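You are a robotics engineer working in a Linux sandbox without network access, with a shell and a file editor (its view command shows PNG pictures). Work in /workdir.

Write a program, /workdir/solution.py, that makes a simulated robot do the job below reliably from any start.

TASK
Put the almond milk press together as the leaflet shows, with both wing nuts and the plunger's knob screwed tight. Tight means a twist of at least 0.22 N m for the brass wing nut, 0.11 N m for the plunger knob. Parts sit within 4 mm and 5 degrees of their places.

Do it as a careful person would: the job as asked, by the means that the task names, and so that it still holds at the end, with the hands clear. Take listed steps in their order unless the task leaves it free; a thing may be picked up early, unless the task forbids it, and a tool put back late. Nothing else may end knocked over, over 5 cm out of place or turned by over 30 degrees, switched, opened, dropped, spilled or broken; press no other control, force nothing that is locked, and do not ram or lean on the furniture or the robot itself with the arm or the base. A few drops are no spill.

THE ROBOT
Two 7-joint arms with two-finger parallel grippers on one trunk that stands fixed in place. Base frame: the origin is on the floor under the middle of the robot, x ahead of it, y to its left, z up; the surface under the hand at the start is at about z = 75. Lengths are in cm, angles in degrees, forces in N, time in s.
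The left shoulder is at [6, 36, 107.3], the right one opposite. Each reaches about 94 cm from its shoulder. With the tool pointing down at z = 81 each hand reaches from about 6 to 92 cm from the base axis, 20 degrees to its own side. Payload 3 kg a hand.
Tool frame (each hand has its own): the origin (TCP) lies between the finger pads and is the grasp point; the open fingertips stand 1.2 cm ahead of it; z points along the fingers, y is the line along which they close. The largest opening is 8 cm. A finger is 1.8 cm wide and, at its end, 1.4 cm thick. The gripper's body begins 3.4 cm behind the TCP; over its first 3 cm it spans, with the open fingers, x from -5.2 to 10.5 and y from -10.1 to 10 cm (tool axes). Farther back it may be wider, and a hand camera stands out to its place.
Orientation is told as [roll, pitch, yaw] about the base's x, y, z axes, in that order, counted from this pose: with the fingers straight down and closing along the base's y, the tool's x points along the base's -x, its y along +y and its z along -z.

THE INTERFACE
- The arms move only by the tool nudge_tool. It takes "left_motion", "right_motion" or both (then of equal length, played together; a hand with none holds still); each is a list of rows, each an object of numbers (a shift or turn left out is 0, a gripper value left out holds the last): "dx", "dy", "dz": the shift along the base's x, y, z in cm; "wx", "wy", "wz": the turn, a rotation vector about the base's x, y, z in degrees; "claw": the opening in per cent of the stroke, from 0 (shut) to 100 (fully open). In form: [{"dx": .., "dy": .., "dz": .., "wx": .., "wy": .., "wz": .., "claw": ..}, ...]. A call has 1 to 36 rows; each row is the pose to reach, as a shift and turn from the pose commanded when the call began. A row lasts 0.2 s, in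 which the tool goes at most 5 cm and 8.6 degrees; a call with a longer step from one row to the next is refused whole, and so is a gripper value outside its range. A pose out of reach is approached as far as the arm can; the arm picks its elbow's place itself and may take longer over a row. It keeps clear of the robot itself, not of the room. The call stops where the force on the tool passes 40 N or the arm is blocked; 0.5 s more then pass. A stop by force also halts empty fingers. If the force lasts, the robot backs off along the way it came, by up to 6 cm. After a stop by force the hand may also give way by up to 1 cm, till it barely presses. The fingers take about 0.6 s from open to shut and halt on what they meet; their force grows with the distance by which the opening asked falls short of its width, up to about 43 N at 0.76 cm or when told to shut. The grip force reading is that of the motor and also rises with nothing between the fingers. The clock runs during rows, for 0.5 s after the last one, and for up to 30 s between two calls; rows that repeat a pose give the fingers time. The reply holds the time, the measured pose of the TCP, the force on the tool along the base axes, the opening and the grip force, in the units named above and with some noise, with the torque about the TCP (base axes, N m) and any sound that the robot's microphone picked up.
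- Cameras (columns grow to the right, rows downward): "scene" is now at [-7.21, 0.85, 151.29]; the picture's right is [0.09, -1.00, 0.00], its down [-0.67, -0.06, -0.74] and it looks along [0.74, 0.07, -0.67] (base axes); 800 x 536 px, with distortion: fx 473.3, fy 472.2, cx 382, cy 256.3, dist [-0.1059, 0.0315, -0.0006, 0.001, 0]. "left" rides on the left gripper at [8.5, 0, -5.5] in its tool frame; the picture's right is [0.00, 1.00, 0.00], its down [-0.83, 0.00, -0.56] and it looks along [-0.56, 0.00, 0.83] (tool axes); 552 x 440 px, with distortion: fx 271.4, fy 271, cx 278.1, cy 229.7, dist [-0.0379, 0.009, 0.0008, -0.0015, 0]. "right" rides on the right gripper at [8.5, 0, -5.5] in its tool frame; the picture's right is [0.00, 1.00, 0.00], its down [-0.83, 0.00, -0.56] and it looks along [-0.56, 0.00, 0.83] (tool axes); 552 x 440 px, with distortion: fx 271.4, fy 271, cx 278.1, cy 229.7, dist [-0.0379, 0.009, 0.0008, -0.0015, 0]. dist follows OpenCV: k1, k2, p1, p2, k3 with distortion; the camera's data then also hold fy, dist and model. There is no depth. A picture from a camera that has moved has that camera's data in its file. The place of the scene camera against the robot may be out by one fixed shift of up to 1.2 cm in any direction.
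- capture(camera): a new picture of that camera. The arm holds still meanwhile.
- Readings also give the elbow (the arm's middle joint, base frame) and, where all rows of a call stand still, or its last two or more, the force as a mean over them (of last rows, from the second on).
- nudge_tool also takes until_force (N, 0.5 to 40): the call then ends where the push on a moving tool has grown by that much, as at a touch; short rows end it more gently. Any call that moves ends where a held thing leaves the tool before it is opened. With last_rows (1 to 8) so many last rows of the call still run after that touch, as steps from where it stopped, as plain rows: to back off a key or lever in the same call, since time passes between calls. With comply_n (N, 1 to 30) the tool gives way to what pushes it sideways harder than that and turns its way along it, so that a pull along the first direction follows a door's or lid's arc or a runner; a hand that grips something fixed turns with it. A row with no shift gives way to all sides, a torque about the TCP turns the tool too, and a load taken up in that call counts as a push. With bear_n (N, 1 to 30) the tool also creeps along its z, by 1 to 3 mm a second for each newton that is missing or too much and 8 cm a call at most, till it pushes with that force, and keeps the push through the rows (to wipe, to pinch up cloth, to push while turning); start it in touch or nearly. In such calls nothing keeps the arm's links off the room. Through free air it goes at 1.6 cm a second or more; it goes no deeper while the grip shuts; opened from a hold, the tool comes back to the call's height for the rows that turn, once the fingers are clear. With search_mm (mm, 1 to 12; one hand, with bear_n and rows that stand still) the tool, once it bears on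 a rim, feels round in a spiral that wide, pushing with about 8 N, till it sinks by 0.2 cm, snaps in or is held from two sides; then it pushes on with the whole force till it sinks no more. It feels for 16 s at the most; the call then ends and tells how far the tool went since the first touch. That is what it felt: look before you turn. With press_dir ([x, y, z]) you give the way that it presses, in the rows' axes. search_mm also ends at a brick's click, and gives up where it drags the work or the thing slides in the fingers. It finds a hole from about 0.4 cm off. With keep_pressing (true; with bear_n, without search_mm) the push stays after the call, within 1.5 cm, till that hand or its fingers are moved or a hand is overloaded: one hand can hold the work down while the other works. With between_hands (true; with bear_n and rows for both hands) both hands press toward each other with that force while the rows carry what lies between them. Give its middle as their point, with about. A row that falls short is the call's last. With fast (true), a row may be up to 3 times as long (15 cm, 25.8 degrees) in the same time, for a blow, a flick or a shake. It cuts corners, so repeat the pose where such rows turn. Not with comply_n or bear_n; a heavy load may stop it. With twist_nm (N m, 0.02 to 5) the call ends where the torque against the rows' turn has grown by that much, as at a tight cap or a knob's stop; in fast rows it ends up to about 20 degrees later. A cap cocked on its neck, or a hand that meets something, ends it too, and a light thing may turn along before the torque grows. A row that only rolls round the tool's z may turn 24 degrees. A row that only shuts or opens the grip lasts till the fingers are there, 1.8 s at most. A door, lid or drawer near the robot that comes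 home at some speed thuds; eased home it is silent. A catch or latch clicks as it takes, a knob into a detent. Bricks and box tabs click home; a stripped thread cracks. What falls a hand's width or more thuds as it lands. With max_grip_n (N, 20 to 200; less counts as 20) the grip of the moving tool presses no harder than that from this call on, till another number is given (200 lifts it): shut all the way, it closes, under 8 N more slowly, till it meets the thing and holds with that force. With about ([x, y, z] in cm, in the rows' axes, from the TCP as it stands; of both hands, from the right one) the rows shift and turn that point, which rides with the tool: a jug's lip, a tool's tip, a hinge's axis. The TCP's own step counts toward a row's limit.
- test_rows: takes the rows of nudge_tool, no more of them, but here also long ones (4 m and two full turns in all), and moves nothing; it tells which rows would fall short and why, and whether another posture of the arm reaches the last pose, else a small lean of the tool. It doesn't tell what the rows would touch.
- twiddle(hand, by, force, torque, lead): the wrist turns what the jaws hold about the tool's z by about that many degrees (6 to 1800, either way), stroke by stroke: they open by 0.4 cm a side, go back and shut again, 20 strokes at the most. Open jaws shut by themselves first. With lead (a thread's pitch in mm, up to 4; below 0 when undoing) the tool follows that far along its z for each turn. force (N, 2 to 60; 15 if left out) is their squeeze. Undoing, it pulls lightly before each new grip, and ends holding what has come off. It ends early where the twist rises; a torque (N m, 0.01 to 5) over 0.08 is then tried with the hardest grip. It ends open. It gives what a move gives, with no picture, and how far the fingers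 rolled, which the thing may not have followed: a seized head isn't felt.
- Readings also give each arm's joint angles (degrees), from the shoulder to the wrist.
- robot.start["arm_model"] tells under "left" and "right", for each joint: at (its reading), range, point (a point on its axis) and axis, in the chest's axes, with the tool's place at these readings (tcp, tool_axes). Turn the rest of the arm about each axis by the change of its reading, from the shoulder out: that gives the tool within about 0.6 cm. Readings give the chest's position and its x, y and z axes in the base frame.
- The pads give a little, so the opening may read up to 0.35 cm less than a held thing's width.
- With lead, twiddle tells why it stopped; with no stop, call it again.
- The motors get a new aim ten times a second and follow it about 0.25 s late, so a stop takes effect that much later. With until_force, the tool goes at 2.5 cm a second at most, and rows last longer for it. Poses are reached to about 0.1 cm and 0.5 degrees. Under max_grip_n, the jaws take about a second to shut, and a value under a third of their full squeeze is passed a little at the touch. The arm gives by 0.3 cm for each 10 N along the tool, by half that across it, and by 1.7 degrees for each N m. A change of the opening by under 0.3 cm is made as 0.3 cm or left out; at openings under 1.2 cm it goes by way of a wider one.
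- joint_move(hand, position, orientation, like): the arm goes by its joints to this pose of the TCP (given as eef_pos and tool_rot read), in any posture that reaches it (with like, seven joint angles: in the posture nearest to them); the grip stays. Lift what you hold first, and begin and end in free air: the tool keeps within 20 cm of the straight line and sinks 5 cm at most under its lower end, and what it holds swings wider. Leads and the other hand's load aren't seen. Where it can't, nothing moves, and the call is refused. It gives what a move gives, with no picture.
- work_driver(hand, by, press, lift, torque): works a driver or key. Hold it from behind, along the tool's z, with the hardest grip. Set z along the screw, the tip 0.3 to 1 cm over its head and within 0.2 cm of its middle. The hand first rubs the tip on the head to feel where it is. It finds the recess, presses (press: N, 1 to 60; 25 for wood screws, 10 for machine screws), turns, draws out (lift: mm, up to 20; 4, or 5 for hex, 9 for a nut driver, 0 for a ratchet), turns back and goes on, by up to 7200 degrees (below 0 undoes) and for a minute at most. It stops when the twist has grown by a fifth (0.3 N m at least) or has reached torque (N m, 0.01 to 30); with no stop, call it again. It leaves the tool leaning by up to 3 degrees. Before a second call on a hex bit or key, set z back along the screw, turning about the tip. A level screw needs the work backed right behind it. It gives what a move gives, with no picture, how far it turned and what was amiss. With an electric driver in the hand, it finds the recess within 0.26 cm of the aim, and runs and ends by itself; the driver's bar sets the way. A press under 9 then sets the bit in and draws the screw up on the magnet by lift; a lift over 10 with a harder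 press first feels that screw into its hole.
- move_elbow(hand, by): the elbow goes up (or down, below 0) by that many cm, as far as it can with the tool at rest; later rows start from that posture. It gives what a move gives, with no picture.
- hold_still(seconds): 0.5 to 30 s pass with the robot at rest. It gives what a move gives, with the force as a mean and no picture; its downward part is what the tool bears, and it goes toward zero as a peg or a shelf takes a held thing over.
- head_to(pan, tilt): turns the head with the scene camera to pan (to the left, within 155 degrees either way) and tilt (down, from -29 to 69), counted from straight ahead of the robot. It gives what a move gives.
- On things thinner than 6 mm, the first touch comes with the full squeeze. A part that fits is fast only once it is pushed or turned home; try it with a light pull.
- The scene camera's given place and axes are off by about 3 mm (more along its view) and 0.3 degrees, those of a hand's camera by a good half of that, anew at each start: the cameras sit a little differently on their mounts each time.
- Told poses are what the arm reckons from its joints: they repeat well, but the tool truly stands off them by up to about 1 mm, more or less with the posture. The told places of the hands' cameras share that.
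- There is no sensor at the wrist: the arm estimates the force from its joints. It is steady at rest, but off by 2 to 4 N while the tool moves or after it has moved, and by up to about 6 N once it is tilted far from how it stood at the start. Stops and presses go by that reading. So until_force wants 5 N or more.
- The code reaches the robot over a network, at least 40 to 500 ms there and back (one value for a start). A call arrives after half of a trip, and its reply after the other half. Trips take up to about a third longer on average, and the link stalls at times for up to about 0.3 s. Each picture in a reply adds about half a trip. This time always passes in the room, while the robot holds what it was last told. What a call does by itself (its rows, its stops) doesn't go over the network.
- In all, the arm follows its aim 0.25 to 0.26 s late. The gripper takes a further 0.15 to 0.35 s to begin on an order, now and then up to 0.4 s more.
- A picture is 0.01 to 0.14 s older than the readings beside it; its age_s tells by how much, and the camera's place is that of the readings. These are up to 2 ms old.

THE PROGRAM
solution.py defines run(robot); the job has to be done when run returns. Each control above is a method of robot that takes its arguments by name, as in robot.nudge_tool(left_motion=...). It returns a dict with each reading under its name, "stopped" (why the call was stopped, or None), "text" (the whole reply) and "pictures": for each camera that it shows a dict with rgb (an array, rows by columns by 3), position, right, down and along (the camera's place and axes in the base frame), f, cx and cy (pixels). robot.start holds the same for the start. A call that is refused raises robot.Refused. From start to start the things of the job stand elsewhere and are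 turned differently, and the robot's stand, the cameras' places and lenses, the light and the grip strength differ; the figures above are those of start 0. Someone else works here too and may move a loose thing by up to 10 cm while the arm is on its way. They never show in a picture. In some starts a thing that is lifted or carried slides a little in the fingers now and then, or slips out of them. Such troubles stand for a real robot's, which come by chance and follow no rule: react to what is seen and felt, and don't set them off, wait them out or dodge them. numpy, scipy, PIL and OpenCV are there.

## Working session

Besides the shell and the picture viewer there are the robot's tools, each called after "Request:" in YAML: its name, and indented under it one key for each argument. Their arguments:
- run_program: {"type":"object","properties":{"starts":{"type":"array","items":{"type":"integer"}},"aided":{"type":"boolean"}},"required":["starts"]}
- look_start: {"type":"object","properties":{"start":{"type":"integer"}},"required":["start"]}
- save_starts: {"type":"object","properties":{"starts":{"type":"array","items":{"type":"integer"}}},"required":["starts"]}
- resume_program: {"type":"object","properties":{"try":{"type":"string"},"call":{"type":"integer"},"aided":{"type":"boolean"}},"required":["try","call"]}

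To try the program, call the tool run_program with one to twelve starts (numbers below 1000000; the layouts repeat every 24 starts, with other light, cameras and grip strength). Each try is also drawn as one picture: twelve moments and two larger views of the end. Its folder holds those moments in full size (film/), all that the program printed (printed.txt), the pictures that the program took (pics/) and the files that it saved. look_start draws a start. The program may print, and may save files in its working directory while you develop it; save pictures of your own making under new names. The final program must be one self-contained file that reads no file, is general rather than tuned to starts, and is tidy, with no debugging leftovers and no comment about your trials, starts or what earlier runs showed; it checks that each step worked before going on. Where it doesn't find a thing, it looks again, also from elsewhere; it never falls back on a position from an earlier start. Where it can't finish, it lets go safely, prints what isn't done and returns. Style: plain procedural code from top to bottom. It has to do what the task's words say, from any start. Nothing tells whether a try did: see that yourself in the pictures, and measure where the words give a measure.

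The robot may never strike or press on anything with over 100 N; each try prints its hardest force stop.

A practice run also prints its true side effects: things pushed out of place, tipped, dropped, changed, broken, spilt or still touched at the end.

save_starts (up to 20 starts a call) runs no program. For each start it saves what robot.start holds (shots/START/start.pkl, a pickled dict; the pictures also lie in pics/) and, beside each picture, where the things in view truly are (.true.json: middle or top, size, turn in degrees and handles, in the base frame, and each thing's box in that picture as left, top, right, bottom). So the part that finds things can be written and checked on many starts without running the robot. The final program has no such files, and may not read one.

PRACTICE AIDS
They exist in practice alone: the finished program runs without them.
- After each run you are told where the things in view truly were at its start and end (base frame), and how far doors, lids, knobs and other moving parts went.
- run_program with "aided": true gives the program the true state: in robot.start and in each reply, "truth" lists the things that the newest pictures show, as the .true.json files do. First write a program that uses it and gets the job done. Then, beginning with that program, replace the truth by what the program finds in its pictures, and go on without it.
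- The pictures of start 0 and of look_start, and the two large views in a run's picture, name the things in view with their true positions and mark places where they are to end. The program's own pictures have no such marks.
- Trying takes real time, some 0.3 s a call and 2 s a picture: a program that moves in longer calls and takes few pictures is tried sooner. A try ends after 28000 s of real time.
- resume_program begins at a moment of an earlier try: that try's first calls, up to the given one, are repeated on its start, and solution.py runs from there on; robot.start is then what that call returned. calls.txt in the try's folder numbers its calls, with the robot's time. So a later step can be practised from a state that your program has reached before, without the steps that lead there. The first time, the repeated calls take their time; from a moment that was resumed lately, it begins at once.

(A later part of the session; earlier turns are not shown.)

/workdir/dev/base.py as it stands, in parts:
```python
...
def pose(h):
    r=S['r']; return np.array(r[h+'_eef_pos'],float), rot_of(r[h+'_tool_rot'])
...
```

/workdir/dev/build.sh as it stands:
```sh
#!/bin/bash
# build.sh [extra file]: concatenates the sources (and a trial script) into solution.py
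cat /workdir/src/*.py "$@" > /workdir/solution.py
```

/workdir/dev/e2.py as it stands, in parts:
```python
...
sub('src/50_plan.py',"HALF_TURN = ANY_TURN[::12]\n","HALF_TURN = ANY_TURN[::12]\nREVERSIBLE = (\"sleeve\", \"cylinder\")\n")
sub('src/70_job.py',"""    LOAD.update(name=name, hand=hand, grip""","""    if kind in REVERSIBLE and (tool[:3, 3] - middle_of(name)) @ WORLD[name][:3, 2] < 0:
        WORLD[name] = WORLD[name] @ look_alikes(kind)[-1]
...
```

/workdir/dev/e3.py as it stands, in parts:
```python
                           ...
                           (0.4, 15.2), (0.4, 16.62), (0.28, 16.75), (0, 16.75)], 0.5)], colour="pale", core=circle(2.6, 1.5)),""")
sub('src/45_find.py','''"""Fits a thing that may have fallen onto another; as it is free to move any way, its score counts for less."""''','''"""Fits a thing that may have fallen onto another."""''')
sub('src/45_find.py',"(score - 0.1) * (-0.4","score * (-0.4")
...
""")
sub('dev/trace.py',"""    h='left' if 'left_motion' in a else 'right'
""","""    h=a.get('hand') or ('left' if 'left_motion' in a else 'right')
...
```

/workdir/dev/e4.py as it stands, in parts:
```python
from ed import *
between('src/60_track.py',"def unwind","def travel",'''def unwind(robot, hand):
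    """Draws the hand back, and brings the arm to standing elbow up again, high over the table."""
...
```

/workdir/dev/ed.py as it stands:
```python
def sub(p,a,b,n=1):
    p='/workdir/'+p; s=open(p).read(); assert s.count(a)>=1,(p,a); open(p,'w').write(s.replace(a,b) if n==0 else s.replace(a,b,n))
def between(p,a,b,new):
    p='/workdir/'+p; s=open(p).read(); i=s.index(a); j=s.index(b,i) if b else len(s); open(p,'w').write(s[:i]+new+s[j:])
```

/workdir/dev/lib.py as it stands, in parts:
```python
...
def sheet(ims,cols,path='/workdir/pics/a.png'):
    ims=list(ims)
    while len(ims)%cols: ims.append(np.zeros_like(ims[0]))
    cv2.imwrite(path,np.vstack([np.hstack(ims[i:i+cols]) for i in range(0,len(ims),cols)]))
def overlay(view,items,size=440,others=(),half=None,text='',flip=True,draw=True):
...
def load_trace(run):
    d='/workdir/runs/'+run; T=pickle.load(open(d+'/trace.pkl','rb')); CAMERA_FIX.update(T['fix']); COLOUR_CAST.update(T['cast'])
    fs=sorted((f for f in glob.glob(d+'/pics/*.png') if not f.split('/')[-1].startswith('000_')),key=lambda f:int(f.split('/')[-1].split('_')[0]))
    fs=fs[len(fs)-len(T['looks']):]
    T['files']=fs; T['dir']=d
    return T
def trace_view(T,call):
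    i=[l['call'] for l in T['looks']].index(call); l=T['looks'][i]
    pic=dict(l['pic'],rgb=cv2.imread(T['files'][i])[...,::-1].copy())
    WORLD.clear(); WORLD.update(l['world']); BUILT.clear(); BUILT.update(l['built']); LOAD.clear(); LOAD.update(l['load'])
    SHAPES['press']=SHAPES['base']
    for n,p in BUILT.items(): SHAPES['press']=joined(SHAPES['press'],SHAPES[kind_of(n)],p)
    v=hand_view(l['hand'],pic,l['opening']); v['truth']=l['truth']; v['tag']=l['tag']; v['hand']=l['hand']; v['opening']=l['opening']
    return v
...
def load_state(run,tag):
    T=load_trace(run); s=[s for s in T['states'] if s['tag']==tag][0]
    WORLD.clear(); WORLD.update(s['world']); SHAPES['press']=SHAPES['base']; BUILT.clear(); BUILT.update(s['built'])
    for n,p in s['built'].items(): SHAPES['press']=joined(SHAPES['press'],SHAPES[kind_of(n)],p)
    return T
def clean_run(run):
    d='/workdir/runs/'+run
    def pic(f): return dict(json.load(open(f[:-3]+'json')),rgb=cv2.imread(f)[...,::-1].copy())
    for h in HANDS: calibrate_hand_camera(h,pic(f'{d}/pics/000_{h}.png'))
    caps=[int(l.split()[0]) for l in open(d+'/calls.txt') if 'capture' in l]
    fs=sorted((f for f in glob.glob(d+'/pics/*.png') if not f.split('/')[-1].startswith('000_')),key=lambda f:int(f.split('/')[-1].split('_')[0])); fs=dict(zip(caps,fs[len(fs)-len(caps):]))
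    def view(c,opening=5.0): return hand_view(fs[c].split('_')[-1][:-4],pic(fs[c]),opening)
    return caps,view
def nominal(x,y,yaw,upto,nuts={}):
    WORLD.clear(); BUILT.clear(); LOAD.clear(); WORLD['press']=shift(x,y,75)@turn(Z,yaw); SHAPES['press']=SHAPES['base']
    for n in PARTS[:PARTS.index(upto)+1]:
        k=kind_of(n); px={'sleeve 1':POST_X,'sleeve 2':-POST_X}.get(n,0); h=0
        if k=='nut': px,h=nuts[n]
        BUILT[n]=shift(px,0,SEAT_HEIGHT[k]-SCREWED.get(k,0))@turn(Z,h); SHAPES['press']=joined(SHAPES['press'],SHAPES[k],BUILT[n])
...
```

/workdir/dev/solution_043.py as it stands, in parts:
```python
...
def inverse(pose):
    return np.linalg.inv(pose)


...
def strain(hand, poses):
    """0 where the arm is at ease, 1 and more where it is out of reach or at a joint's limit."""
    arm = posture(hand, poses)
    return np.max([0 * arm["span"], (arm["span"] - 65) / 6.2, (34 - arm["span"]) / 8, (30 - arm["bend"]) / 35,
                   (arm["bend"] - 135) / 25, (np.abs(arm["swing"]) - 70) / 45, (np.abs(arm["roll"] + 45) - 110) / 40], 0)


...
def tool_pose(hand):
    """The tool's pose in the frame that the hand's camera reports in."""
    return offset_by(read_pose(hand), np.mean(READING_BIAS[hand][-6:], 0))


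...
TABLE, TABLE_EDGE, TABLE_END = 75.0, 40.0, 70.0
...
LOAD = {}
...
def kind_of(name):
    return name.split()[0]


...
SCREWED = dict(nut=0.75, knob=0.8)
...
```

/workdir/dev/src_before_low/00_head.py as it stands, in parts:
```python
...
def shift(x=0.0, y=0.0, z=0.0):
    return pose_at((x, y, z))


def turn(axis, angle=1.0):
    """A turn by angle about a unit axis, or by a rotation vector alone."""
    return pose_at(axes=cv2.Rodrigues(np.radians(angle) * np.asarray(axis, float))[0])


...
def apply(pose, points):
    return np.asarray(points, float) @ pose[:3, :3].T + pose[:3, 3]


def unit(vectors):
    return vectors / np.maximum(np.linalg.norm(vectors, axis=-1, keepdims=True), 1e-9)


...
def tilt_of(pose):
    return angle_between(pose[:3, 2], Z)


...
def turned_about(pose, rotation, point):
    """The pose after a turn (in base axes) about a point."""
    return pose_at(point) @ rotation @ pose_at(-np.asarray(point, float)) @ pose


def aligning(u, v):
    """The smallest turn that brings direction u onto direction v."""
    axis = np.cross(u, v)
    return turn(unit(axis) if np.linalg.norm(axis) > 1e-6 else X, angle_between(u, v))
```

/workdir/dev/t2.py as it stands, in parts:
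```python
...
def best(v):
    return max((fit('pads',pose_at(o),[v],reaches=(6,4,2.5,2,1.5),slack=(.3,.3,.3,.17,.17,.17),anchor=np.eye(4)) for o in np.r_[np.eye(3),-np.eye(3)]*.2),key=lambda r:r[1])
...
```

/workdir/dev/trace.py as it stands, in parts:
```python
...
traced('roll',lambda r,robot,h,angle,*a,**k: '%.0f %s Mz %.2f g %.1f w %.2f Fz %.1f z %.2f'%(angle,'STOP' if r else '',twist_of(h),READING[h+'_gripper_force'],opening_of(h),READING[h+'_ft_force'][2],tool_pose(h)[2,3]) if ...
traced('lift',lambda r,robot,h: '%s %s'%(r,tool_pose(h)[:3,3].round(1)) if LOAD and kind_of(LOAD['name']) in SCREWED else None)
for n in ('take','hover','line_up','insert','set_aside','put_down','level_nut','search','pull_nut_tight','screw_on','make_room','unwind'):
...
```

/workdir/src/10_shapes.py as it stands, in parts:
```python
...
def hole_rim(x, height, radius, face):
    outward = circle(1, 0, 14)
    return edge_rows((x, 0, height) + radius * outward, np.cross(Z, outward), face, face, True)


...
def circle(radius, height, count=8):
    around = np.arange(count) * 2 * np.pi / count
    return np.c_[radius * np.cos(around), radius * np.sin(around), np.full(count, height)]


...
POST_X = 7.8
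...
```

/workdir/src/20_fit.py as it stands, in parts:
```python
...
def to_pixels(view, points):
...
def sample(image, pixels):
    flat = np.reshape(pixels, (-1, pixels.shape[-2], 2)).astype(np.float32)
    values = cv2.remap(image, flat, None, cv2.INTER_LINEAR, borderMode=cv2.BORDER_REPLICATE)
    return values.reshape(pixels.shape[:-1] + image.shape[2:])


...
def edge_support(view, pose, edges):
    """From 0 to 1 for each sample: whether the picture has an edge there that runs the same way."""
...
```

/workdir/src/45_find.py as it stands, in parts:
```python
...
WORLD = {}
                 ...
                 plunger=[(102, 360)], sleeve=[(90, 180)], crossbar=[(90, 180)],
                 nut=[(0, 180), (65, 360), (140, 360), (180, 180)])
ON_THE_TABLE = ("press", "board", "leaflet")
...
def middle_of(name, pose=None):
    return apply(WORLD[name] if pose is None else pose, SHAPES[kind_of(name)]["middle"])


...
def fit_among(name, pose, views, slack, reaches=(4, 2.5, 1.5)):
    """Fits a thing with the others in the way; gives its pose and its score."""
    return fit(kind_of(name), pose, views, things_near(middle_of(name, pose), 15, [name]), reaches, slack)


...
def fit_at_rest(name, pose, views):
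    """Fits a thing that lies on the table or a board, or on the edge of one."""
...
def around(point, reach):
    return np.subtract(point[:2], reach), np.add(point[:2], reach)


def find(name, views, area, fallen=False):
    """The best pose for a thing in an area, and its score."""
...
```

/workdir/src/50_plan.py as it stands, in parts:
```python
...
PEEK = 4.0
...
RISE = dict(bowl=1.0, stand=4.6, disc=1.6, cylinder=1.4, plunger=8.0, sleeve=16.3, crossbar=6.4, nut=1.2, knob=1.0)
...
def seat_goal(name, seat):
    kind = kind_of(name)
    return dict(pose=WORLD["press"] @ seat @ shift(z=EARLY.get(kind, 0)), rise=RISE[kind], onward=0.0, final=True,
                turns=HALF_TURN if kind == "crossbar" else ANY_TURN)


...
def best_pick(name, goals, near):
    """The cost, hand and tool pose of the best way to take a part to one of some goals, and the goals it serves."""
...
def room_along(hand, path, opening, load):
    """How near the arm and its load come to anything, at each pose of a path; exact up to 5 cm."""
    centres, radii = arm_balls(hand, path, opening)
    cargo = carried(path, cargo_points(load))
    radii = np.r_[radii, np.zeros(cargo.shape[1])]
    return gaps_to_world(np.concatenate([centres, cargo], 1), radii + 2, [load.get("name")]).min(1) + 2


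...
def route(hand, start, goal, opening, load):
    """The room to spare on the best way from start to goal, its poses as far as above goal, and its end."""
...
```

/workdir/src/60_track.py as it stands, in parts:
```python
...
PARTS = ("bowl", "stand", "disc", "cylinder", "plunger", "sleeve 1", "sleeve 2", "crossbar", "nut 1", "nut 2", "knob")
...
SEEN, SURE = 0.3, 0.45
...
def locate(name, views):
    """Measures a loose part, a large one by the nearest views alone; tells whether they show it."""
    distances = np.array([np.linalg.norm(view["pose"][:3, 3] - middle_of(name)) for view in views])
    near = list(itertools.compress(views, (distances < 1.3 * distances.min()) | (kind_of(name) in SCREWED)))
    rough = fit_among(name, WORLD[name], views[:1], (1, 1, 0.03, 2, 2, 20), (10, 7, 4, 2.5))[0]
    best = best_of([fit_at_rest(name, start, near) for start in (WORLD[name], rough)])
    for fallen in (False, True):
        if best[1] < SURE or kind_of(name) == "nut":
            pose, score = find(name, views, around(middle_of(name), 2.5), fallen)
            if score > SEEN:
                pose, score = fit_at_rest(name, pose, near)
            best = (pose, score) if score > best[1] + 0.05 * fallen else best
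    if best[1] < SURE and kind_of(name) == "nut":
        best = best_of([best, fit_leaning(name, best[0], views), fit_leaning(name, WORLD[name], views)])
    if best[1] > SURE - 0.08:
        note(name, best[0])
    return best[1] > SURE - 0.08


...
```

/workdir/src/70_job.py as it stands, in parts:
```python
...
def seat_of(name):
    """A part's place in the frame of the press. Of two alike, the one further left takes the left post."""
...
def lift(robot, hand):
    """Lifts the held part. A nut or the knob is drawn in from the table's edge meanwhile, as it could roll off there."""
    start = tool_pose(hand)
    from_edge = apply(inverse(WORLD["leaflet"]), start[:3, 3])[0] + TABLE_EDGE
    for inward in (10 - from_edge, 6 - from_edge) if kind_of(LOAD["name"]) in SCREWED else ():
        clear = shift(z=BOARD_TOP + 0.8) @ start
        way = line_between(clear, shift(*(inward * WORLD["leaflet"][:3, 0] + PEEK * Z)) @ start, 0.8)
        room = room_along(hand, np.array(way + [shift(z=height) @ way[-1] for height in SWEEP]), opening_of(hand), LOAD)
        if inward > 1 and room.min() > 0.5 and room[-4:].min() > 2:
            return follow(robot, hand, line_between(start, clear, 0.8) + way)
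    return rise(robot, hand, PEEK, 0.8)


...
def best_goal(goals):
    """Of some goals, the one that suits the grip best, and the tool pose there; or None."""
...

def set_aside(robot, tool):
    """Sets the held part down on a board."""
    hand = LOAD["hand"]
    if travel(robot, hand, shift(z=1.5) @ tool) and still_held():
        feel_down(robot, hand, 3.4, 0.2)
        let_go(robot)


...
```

View /workdir/pics/a.png

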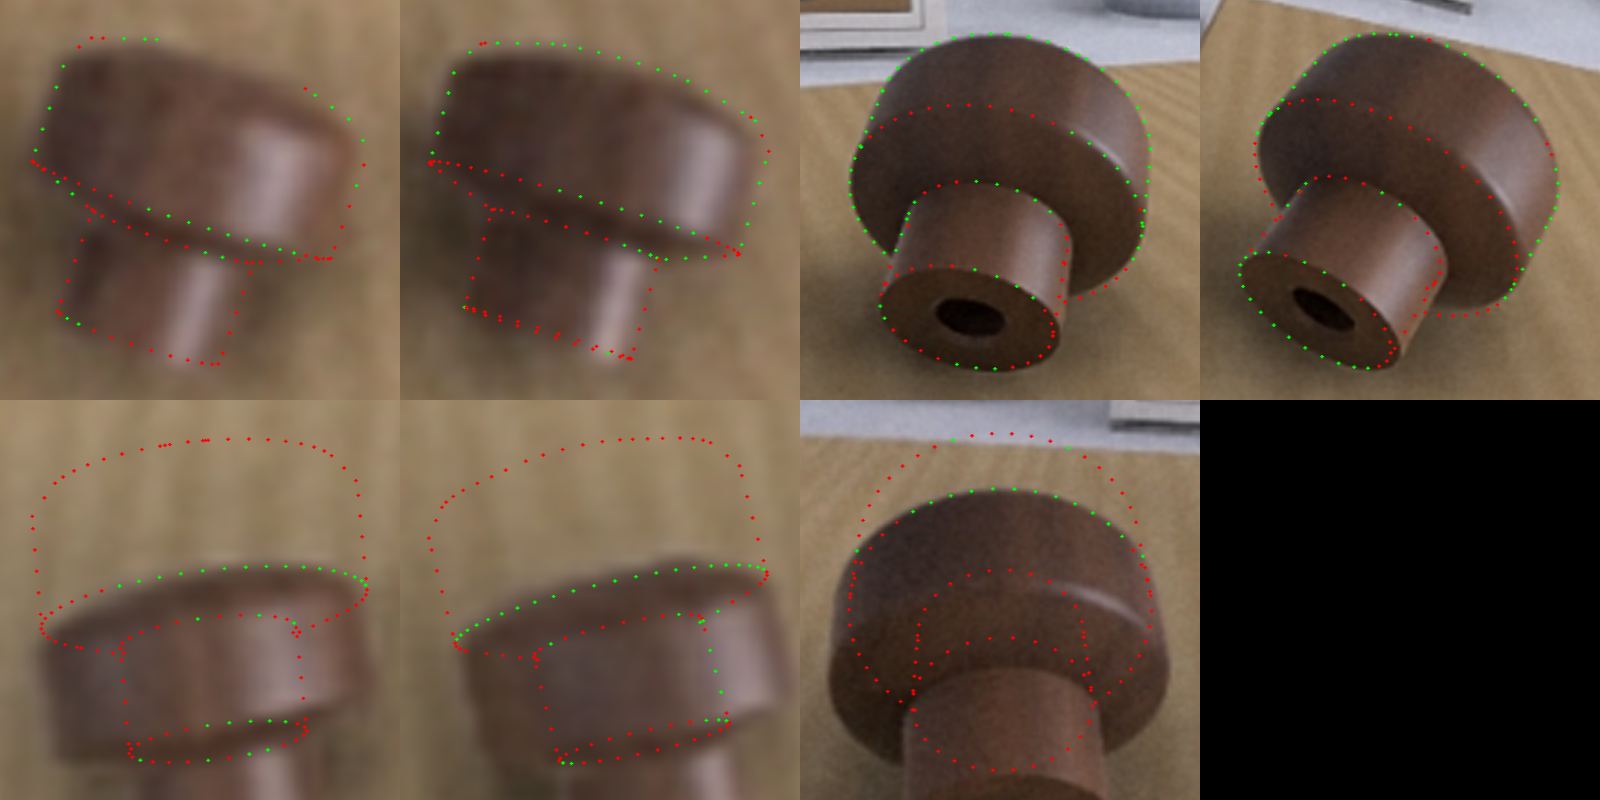

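```bash
cd /workdir/dev; sed -n 1,72p ../src/00_head.py; cat > e1.py <<'E'
from ed import *
sub('src/45_find.py',"nut=[(0, 180), (65, 360), (140, 360), (180, 180)])","nut=[(0, 180), (65, 360), (140, 360), (180, 180)], knob=[(64, 360)])")
E
python3 e1.py; cat > t18.py <<'E'
from lib import *
caps,view=clean_run('043_start134')
nominal(65.5,-5.6,-99,'nut 2',{'nut 1':(POST_X,0),'nut 2':(-POST_X,0)})
WORLD['board 1']=shift(63.8,24.5,75)@turn(Z,-90); WORLD['board 2']=shift(63.9,-35.9,75)@turn(Z,-81); WORLD['leaflet']=shift(85,-5,75)
ims=[]
RIM=hole_rim(0,0,0.38,-Z)
def mirrored(pose,v):
    head=apply(pose,2.3*Z); ray=unit(head-v['pose'][:3,3]); axis=pose[:3,2]
    m=turned_about(pose,aligning(axis,axis-2*(axis@ray)*ray),head)
    return fit_among('knob',m,[v],(.5,.5,.5,10,10,10),(8,5,3,1.5))
for cs,xy in (((586,589,611,613),(63,-24)),((701,704,726),(60,14))):
    vs=[view(c,5.8 if c not in (586,589,701,704) else 0) for c in cs]
    WORLD['knob']=shift(z=-50)
    p,s=find('knob',vs[:2],around(xy,10),True); print('now',middle_of('knob',p),tilt_of(p),s,p[:3,2])
    WORLD['knob']=p
    print(locate('knob',vs[2:3]),middle_of('knob'),tilt_of(WORLD['knob']),WORLD['knob'][:3,2],fit_at_rest('knob',WORLD['knob'],vs[2:3])[1], edge_support(vs[2],WORLD['knob'],RIM).mean())
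    ims+=[overlay(v,[('knob',p)],400) for v in vs[:2]]+[overlay(vs[2],[('knob',WORLD['knob'])],400)]
sheet(ims,3)
E
python3 t18.py
```

```text
"""Puts the almond milk press together.

Each part is found in the pictures by fitting a model of its edges, is carried by a grasp that was
checked for reach and clearance, and is looked at again in its place. Lengths are in cm, angles in
degrees, and a pose is a 4 x 4 matrix in the base frame.
"""
import contextlib
import itertools

import cv2
import numpy as np
from scipy.spatial.transform import Rotation

HANDS = ("left", "right")
X, Y, Z = np.eye(3)


# ---------------------------------------------------------------- poses

def pose_at(place=(0, 0, 0), axes=np.eye(3)):
    pose = np.eye(4)
    pose[:3, :3], pose[:3, 3] = axes, place
    return pose


def shift(x=0.0, y=0.0, z=0.0):
    return pose_at((x, y, z))


def turn(axis, angle=1.0):
    """A turn by angle about a unit axis, or by a rotation vector alone."""
    return pose_at(axes=cv2.Rodrigues(np.radians(angle) * np.asarray(axis, float))[0])


def inverse(pose):
    return np.linalg.inv(pose)


def apply(pose, points):
    return np.asarray(points, float) @ pose[:3, :3].T + pose[:3, 3]


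def unit(vectors):
    return vectors / np.maximum(np.linalg.norm(vectors, axis=-1, keepdims=True), 1e-9)


def turn_between(a, b):
    """The rotation vector, in base axes, that leads from pose a to pose b."""
    return Rotation.from_matrix(b[:3, :3] @ a[:3, :3].T).as_rotvec(degrees=True)


def angle_between(u, v):
    return float(np.degrees(np.arccos(np.clip(unit(u) @ unit(v), -1, 1))))


def tilt_of(pose):
    return angle_between(pose[:3, 2], Z)


def heading_of(vector):
    return float(np.degrees(np.arctan2(vector[1], vector[0])))


def turned_about(pose, rotation, point):
    """The pose after a turn (in base axes) about a point."""
    return pose_at(point) @ rotation @ pose_at(-np.asarray(point, float)) @ pose


def aligning(u, v):
    """The smallest turn that brings direction u onto direction v."""
    axis = np.cross(u, v)
    return turn(unit(axis) if np.linalg.norm(axis) > 1e-6 else X, angle_between(u, v))
now [ 62.155 -25.725  77.762] 62.72955717446372 0.4085707372884542 [ 0.849 -0.263  0.458]
True [ 62.168 -25.77   77.757] 64.83450718779743 [ 0.861 -0.28   0.425] 0.6311000893525222 0.10515512325783187
now [58.962 14.629 77.764] 62.70426116682472 0.4568291258537703 [0.859 0.227 0.459]
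True [58.911 14.644 77.763] 62.91172116466016 [0.864 0.214 0.455] 0.5554702313174662 0.3646383498643308
```

View /workdir/pics/a.png

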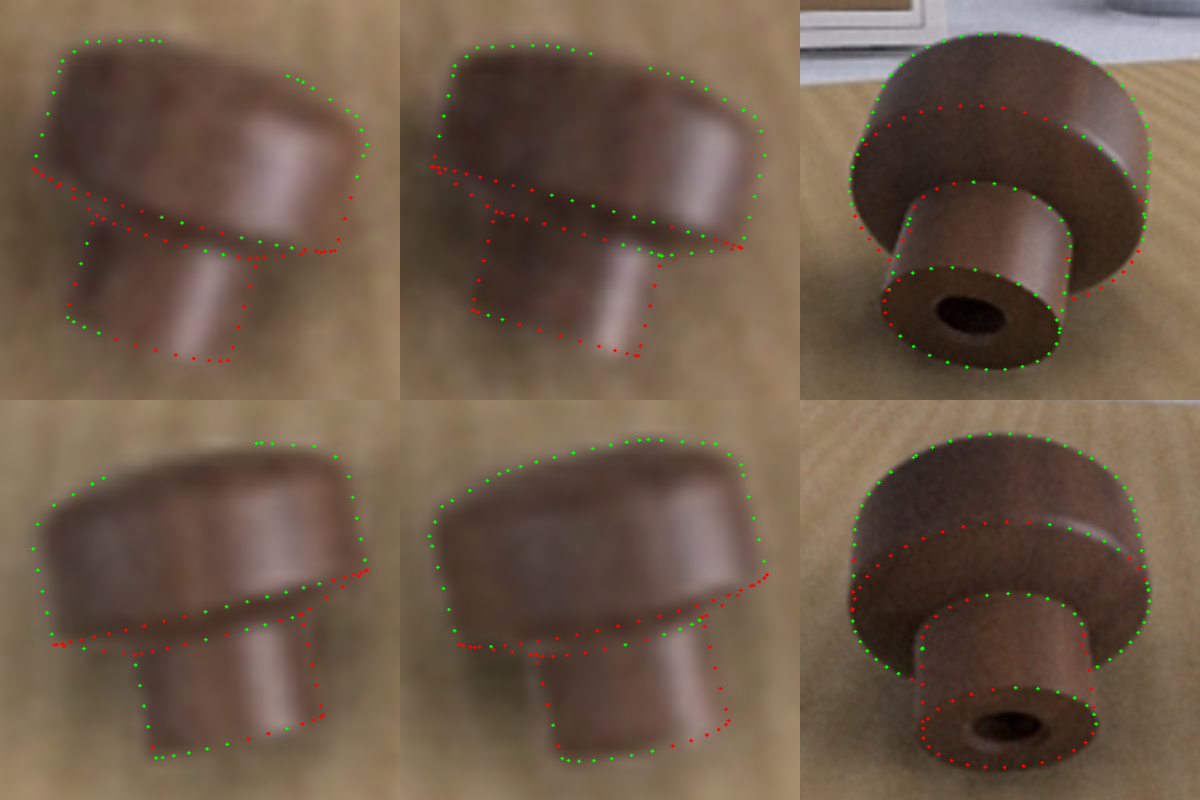

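```bash
cd /workdir/dev; cat > t19.py <<'E'
from lib import *
import os
def mirror(pose,v):
    head=apply(pose,2.3*Z); ray=unit(head-v['pose'][:3,3]); axis=pose[:3,2]
    return turned_about(pose,aligning(axis,axis-2*(axis@ray)*ray),head)
def darkness(pose,v):
    inner,outer=(sample(v['hues'],to_pixels(v,apply(pose,circle(r,0,16))))[:,2] for r in (0.25,0.8))
    return np.median(outer)-np.percentile(inner,25)
def test(pose,v):
    m,s=fit_among('knob',mirror(pose,v),[v],(.5,.5,.5,10,10,10),(8,5,3,1.5))
    return m,s,darkness(m,v)
def facing(pose,v): return pose[:3,2]@unit(apply(pose,2.3*Z)-v['pose'][:3,3])
caps,view=clean_run('043_start134')
nominal(65.5,-5.6,-99,'nut 2',{'nut 1':(POST_X,0),'nut 2':(-POST_X,0)})
WORLD['board 1']=shift(63.8,24.5,75)@turn(Z,-90); WORLD['board 2']=shift(63.9,-35.9,75)@turn(Z,-81); WORLD['leaflet']=shift(85,-5,75)
ims=[]
for c in (611,613,668,670,686,688,726,757,788,855,857,915,917,939,941):
    v=view(c,5.8); xy=apply(v['tool'],Z*0)[:2]
    WORLD['knob']=shift(z=-50)
    for fallen in (False,True):
        p,s=find('knob',[v],around(xy,5),fallen)
        if p is None: print(c,'none'); continue
        m,ms,d=test(p,v)
        print(c,fallen,'tilt %.0f s %.2f facing %.2f dark %.2f | mirrored tilt %.0f s %.2f dark %.2f'%(tilt_of(p),s,facing(p,v),darkness(p,v),tilt_of(m),ms,d))
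        ims.append(overlay(v,[('knob',p)],180,text='%d %d'%(c,fallen)))
sheet(ims,10)
out=[]
for d in sorted(glob.glob('/workdir/runs/0[34]*_start*')):
    if not os.path.exists(d+'/trace.pkl'): continue
    try: T=load_trace(os.path.basename(d))
    except Exception as e: continue
    if len(T['files'])!=len(T['looks']): continue
    for i,l in enumerate(T['looks'][:-1]):
        if l['tag']=='get_ready' and 'nut 2' in l['built'] and T['looks'][i+1]['tag']=='take':
            v=trace_view(T,l['call']); p=T['looks'][i+1]['world']['knob']
            m,ms,dk=test(p,v); out.append((round(float(dk),2),round(ms,2),round(facing(p,v),2),round(tilt_of(p)),os.path.basename(d),l['call']))
print(len(out)); print(*sorted(out)[-8:],sep='\n')
E
python3 t19.py
```

```text
611 False tilt 99 s 0.39 facing -0.86 dark 0.03 | mirrored tilt 138 s 0.26 dark 0.07
611 True tilt 64 s 0.40 facing -0.95 dark 0.24 | mirrored tilt 106 s 0.31 dark 0.22
613 False tilt 99 s 0.39 facing -0.81 dark 0.04 | mirrored tilt 149 s 0.19 dark 0.54
613 True tilt 99 s 0.39 facing -0.81 dark 0.04 | mirrored tilt 149 s 0.19 dark 0.54
668 False tilt 179 s 0.53 facing 0.90 dark 2.74 | mirrored tilt 47 s 0.58 dark 2.42
668 True tilt 179 s 0.53 facing 0.90 dark 2.74 | mirrored tilt 47 s 0.58 dark 2.42
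670 False tilt 178 s 0.59 facing 0.78 dark 2.77 | mirrored tilt 75 s 0.43 dark -0.35
670 True tilt 178 s 0.59 facing 0.78 dark 2.77 | mirrored tilt 75 s 0.43 dark -0.35
686 False tilt 72 s 0.36 facing -0.78 dark 0.05 | mirrored tilt 142 s 0.21 dark 0.20
686 True tilt 64 s 0.31 facing -0.77 dark 0.05 | mirrored tilt 129 s 0.12 dark 0.80
688 False tilt 83 s 0.46 facing -0.78 dark 0.02 | mirrored tilt 126 s 0.27 dark 0.88
688 True tilt 59 s 0.52 facing -0.97 dark 0.04 | mirrored tilt 112 s 0.31 dark 0.08
726 False tilt 83 s 0.46 facing -0.76 dark 0.10 | mirrored tilt 126 s 0.13 dark 0.38
726 True tilt 62 s 0.56 facing 0.59 dark 1.48 | mirrored tilt 16 s 0.35 dark 0.04
757 False tilt 84 s 0.48 facing -0.77 dark 0.05 | mirrored tilt 125 s 0.10 dark -0.08
757 True tilt 62 s 0.45 facing -0.98 dark 0.27 | mirrored tilt 113 s 0.25 dark 0.25
788 False tilt 99 s 0.42 facing -0.82 dark 0.06 | mirrored tilt 150 s 0.19 dark 0.32
788 True tilt 113 s 0.51 facing -0.66 dark 0.25 | mirrored tilt 159 s 0.16 dark 0.89
855 False tilt 101 s 0.63 facing 0.96 dark 1.35 | mirrored tilt 52 s 0.76 dark 0.60
855 True tilt 62 s 0.63 facing -0.98 dark -0.23 | mirrored tilt 115 s 0.48 dark -0.17
857 False tilt 82 s 0.62 facing -0.78 dark 0.08 | mirrored tilt 131 s 0.24 dark 0.31
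857 True tilt 63 s 0.69 facing -0.98 dark 0.18 | mirrored tilt 121 s 0.44 dark 0.32
915 False tilt 89 s 0.29 facing -0.35 dark 0.10 | mirrored tilt 130 s 0.11 dark 0.08
915 True tilt 51 s 0.80 facing -0.83 dark 0.07 | mirrored tilt 165 s 0.50 dark -0.19
917 False tilt 180 s 0.51 facing 0.46 dark 0.41 | mirrored tilt 124 s 0.23 dark -0.03
917 True tilt 180 s 0.51 facing 0.46 dark 0.41 | mirrored tilt 124 s 0.23 dark -0.03
939 False tilt 180 s 0.21 facing 0.94 dark 0.12 | mirrored tilt 41 s 0.27 dark 0.19
939 True tilt 61 s 0.34 facing -0.67 dark 0.01 | mirrored tilt 138 s 0.19 dark 0.09
941 False tilt 84 s 0.67 facing -0.93 dark -0.04 | mirrored tilt 137 s 0.30 dark 0.05
941 True tilt 84 s 0.67 facing -0.93 dark -0.04 | mirrored tilt 137 s 0.30 dark 0.05
51
(0.5, 0.21, np.float64(-0.81), 1, '036_start64', 661)
(0.59, 0.24, np.float64(-0.63), 1, '035_start48', 530)
(0.61, 0.24, np.float64(-0.8), 100, '034_start47', 537)
(0.62, 0.23, np.float64(-0.79), 99, '042_start114', 593)
(0.66, 0.19, np.float64(-0.78), 98, '034_start42', 587)
(0.68, 0.28, np.float64(-0.7), 2, '032_start33', 538)
(0.7, 0.25, np.float64(-0.69), 2, '035_start57', 507)
(1.12, 0.26, np.float64(-0.69), 2, '042_start117', 531)
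```

View /workdir/pics/a.png

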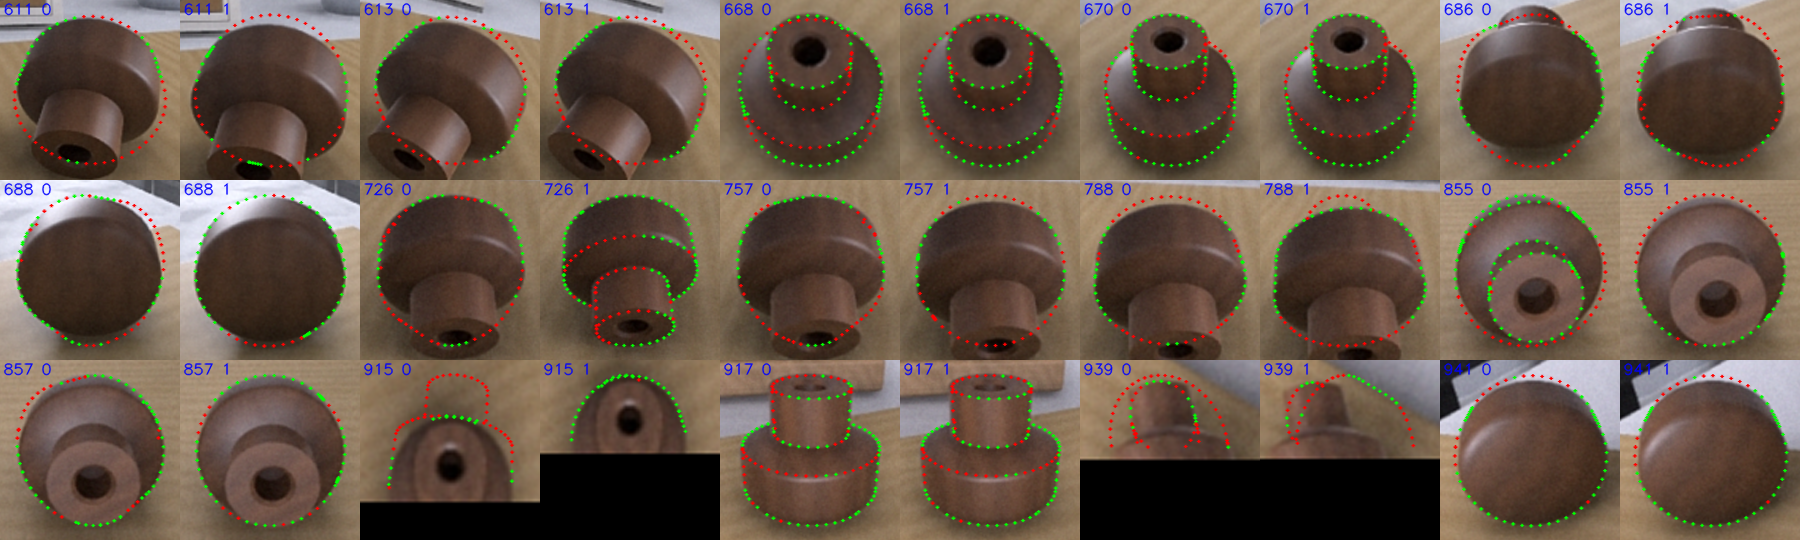

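```bash
cd /workdir; grep -h -B2 " locate .* knob@" runs/03[4-9]*/trace.txt runs/04*/trace.txt | grep -E "knob" | grep -v best_pick | sed 's/  */ /g' | awk '{ if ($3=="find") f=f+1; else if ($3=="locate") {n++; if (f>0) {m++; print}; f=0}} END {print n, m}' | cut -c1-120; grep -h " locate .* knob@" runs/03[4-9]*/trace.txt runs/04*/trace.txt | grep -o " s0\.[0-9]*" | sort | head -8 | tr '\n' ' '; grep -l "best_goal final False" runs/03[4-9]*/trace.txt runs/04*/trace.txt | while read f; do awk '/===== knob/{k=1} k&&/set_aside/{print FILENAME; exit}' $f; done
```

```text
 541 894.5 locate False s0.32 knob@[ 53.3 -44.9 77.8] t1 e[-4.46 1.94 -0.04] T0
 537 1056.5 locate True s0.37 knob@[ 69. -32.1 78.1] t100 e[ 0.24 -0.07 0.12] T98
 491 905.2 locate False s0.00 knob@[ 65.5 -44.8 76.8] t179 e[ 5.94 0.39 -0.03] T180
 591 1062.7 locate False s0.00 knob@[74.2 -8.5 76.9] t72
48 4
 s0.00  s0.00  s0.32  s0.37  s0.47  s0.49  s0.56  s0.56 runs/034_start32/trace.txt
runs/034_start47/trace.txt
runs/036_start56/trace.txt
```

```bash
cd /workdir/dev; cat > e1.py <<'E'
from ed import *
sub('src/60_track.py','''    for fallen in (False, True):
        if best[1] < SURE or kind_of(name) == "nut":
''','''    # Seen end on, the knob has the same outline from either end, so it is only searched for from high above.
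    for fallen in (False, True) if name != "knob" else ():
        if best[1] < SURE or kind_of(name) == "nut":
''')
sub('src/70_job.py','''            set_aside(robot, tool)
            if not LOAD:
                return False
''','''            set_aside(robot, tool)
            # The knob may roll or tip over where it is set down, so it is searched for.
            if not LOAD and name != "knob":
                return False
''')
sub('src/70_job.py','''    """Lifts the held part. A nut or the knob is drawn in from the table's edge meanwhile, as it could roll off there."""
    start = tool_pose(hand)
    from_edge = apply(inverse(WORLD["leaflet"]), start[:3, 3])[0] + TABLE_EDGE
    for inward in (10 - from_edge, 6 - from_edge) if kind_of(LOAD["name"]) in SCREWED else ():
''','''    """Lifts the held part. Near the table's edge it is drawn in meanwhile, as it could roll off there."""
    start = tool_pose(hand)
    from_edge = apply(inverse(WORLD["leaflet"]), middle_of(LOAD["name"]))[0] + TABLE_EDGE
    for inward in (10 - from_edge, 6 - from_edge):
''')
sub('src/70_job.py','''        if inward > 1 and room.min() > 0.5 and room[-4:].min() > 2:
''','''        if inward > 1 and room.min() > 0.5 and room[-4:].min() > 2 and strain(hand, np.array(way)).max() < 1:
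''')
sub('dev/trace.py',"if LOAD and kind_of(LOAD['name']) in SCREWED else None)","if LOAD and np.linalg.norm((tool_pose(h)@LOAD['grip']-WORLD[LOAD['name']])[:2,3])>0.8 else None)")
E
python3 e1.py; cat sweep.py | head -40; ls ../shots | wc -l
```

```text
exec(open('/workdir/dev/lib.py').read())
import os
kinds=sys.argv[1].split(','); n=int(sys.argv[2]); out=sys.argv[3]
runs={}
for r in sorted(os.listdir('/workdir/runs')):
    if r[:3] in ('034','035','036') and os.path.exists(f'/workdir/runs/{r}/trace.pkl'):
        T=pickle.load(open(f'/workdir/runs/{r}/trace.pkl','rb'))
        if len(T['states'])>=14: runs[int(r.split('start')[1])%24]=r
print(len(runs),'layouts')
rng=np.random.default_rng(1); bad=[]; tot={}
for lay,r in sorted(runs.items()):
    for name in PARTS:
        if kind_of(name) not in kinds: continue
        load_state(r,name); k=kind_of(name); p0=WORLD[name].copy(); m=middle_of(name)
        if k=='sleeve': continue
        done=0
        for tries in range(300):
            if done==n: break
            a=rng.uniform(0,2*np.pi); d=rng.uniform(3,10)
            p=shift(d*np.cos(a),d*np.sin(a))@turned_about(p0,turn(Z,rng.uniform(-40,40)),m)
            pts=apply(p,SHAPES[k]['edges'][::3,:3]); lv=level_at(pts)
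            if lv.max()!=lv.min() or lv.max()>76.5: continue
            p=shift(z=lv.max()-pts[:,2].min())@p; pts=apply(p,SHAPES[k]['edges'][::3,:3])
            if min(distance_to(kind_of(o),WORLD[o],pts).min() for o in WORLD if o!=name and not (kind_of(o)=='board' and lv.max()>75.5))<1.0: continue
            if apply(inverse(WORLD['leaflet']),pts)[:,0].min()<-TABLE_EDGE+0.5 or apply(inverse(WORLD['leaflet']),pts)[:,0].max()>0: continue
            WORLD[name]=p; done+=1; seat=seat_of(name)
            c=best_pick(name,[seat_goal(name,seat)],{})[0]; c2=c
            if np.isinf(c): c2=best_pick(name,stopovers(name,seat),{})[0]
            t=tot.setdefault(k,[0,0,0]); t[0]+=1; t[1]+=np.isinf(c); t[2]+=np.isinf(c2)
            if np.isinf(c2):
                bad.append((r,name,p)); print(r,name,'from',m[:2].round(),'to',middle_of(name).round(1),'rel',(middle_of(name)-middle_of('press'))[:2].round(1),'h',round(heading_of(p[:3,0])),flush=True)
print(tot); pickle.dump(bad,open(out,'wb'))
24
```

```bash
cd /workdir/dev; cat > t19.py <<'E'
exec(open('/workdir/dev/lib.py').read())
import os
runs={}
for r in sorted(os.listdir('/workdir/runs')):
    if r[:3] in ('034','035','036','042') and os.path.exists(f'/workdir/runs/{r}/trace.pkl'):
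        T=pickle.load(open(f'/workdir/runs/{r}/trace.pkl','rb'))
        if len(T['states'])>=14: runs[int(r.split('start')[1])%24]=r
print(len(runs),'layouts')
S={}
tool_pose=lambda h:S['tool']; opening_of=lambda h:S['w']
def follow(robot,h,poses,*a,**k): S['end']=poses[-1]; S['drawn']=True
def rise(robot,h,d,*a): S['end']=shift(z=d)@S['tool']; S['drawn']=False
W=dict(bowl=.2,stand=.8,disc=1.4,cylinder=.3,plunger=1,sleeve=1.7,crossbar=3.5,nut=3.6,knob=3.8)
for lay,r in sorted(runs.items()):
    for name in PARTS:
        load_state(r,name); LOAD.clear(); k=kind_of(name)
        fe=apply(inverse(WORLD['leaflet']),middle_of(name))[0]+TABLE_EDGE
        if fe>9: continue
        seat=seat_of(name); c,hand,tool,_=best_pick(name,[seat_goal(name,seat)],{})
        if hand is None: continue
        S.update(tool=tool,w=W[k]); LOAD.update(name=name,hand=hand,grip=inverse(tool)@WORLD[name]); lift(None,hand)
        g,t=best_goal([seat_goal(name,seat)])
        if g is None: print(lay,name,'no goal'); continue
        res=[]
        for st in (shift(z=PEEK)@tool,S['end']):
            sp,path,_=route(hand,st,shift(z=RISE[k]+2)@t,W[k],LOAD); res+=[sp,room_along(hand,np.array(path),W[k],LOAD).min()]
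        print(lay,name,'edge %.1f'%fe,'drawn %.1f'%np.linalg.norm((S['end']-tool)[:2,3]),'plain spare %.1f room %.1f | now spare %.1f room %.1f'%tuple(res),flush=True)
E
time python3 t19.py
```

```text
24 layouts
0 plunger edge 6.4 drawn 3.6 plain spare 2.4 room 4.7 | now spare 2.1 room 4.6
0 nut 1 edge 8.6 drawn 1.4 plain spare 0.7 room 3.2 | now spare 0.6 room 3.1
0 knob edge 8.2 drawn 1.8 plain spare 1.4 room 2.8 | now spare 1.4 room 2.8
1 cylinder edge 7.8 drawn 2.2 plain spare 2.2 room 5.0 | now spare 0.7 room 3.2
2 disc edge 8.1 drawn 1.9 plain spare 1.6 room 4.1 | now spare 1.6 room 4.1
2 knob edge 1.8 drawn 8.2 plain spare 0.9 room 2.8 | now spare 0.8 room 2.8
4 disc edge 6.2 drawn 3.8 plain spare 2.2 room 4.9 | now spare 2.2 room 4.8
5 knob edge 8.8 drawn 1.2 plain spare 1.4 room 2.8 | now spare 1.4 room 2.8
6 stand edge 7.4 drawn 2.6 plain spare 2.5 room 4.8 | now spare 2.4 room 2.2
6 disc edge 8.0 drawn 2.0 plain spare 1.6 room 4.1 | now spare 1.6 room 3.3
6 nut 2 edge 3.3 drawn 6.7 plain spare 0.5 room 2.5 | now spare 0.3 room 2.5
7 disc edge 6.9 drawn 3.1 plain spare 2.2 room 5.0 | now spare 0.8 room 2.3
7 plunger edge 8.4 drawn 1.6 plain spare 1.6 room 4.1 | now spare 1.6 room 4.1
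7 nut 2 edge 7.7 drawn 2.3 plain spare 0.6 room 2.6 | now spare 0.6 room 2.6
8 disc edge 8.5 drawn 1.5 plain spare 1.6 room 4.1 | now spare 1.5 room 4.0
9 stand edge 7.0 drawn 3.0 plain spare 1.8 room 4.3 | now spare 1.7 room 4.2
9 disc edge 5.5 drawn 4.5 plain spare 1.6 room 4.1 | now spare 1.6 room 2.4
10 disc edge 8.2 drawn 1.8 plain spare 2.2 room 5.0 | now spare 2.2 room 5.0
10 cylinder edge 6.2 drawn 3.8 plain spare 2.0 room 4.5 | now spare 2.0 room 4.5
11 knob edge 8.6 drawn 1.4 plain spare 0.4 room 2.8 | now spare 0.5 room 2.8
12 stand edge 7.8 drawn 2.2 plain spare 1.6 room 4.1 | now spare 1.5 room 4.0
12 nut 1 edge 4.2 drawn 1.8 plain spare 0.2 room 2.6 | now spare 0.3 room 2.5
14 disc edge 8.0 drawn 2.0 plain spare 1.5 room 4.0 | now spare 1.6 room 4.1
14 nut 1 edge 5.3 drawn 0.0 plain spare 2.9 room 3.8 | now spare 2.9 room 3.8
15 nut 1 edge 0.7 drawn 9.3 plain spare 0.3 room 2.6 | now spare 0.5 room 2.5
16 stand edge 6.4 drawn 3.6 plain spare 1.7 room 4.2 | now spare 1.6 room 4.1
16 nut 1 edge 6.6 drawn 0.0 plain spare 0.2 room 2.4 | now spare 0.2 room 2.4
16 knob edge 3.9 drawn 6.1 plain spare 0.4 room 2.8 | now spare 0.5 room 2.8
17 stand edge 4.6 drawn 5.4 plain spare 2.2 room 4.7 | now spare 2.2 room 3.1
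17 knob edge 2.8 drawn 0.0 plain spare 0.6 room 2.8 | now spare 0.6 room 2.8
18 knob edge 2.2 drawn 3.8 plain spare 0.9 room 2.6 | now spare 0.8 room 2.7
19 disc edge 5.3 drawn 0.0 plain spare 2.2 room 5.2 | now spare 2.2 room 5.2
19 cylinder edge 6.2 drawn 3.8 plain spare 2.0 room 4.8 | now spare 2.0 room 4.3
20 stand edge 5.6 drawn 4.4 plain spare 2.4 room 4.9 | now spare 1.8 room 1.9
21 stand edge 5.9 drawn 4.1 plain spare 1.8 room 4.3 | now spare 1.6 room 3.8
22 nut 2 edge 2.9 drawn 7.1 plain spare 0.1 room 2.5 | now spare 0.0 room 2.5
23 stand edge 8.3 drawn 1.7 plain spare 2.3 room 4.8 | now spare 2.2 room 3.4
23 nut 1 edge 7.7 drawn 2.3 plain spare 0.1 room 2.6 | now spare 0.1 room 2.5
real	0m39.067s
user	0m44.182s
sys	0m0.487s
```

```bash
cd /workdir; dev/build.sh dev/trace.py; wc -l solution.py
```

```text
2131 solution.py
```

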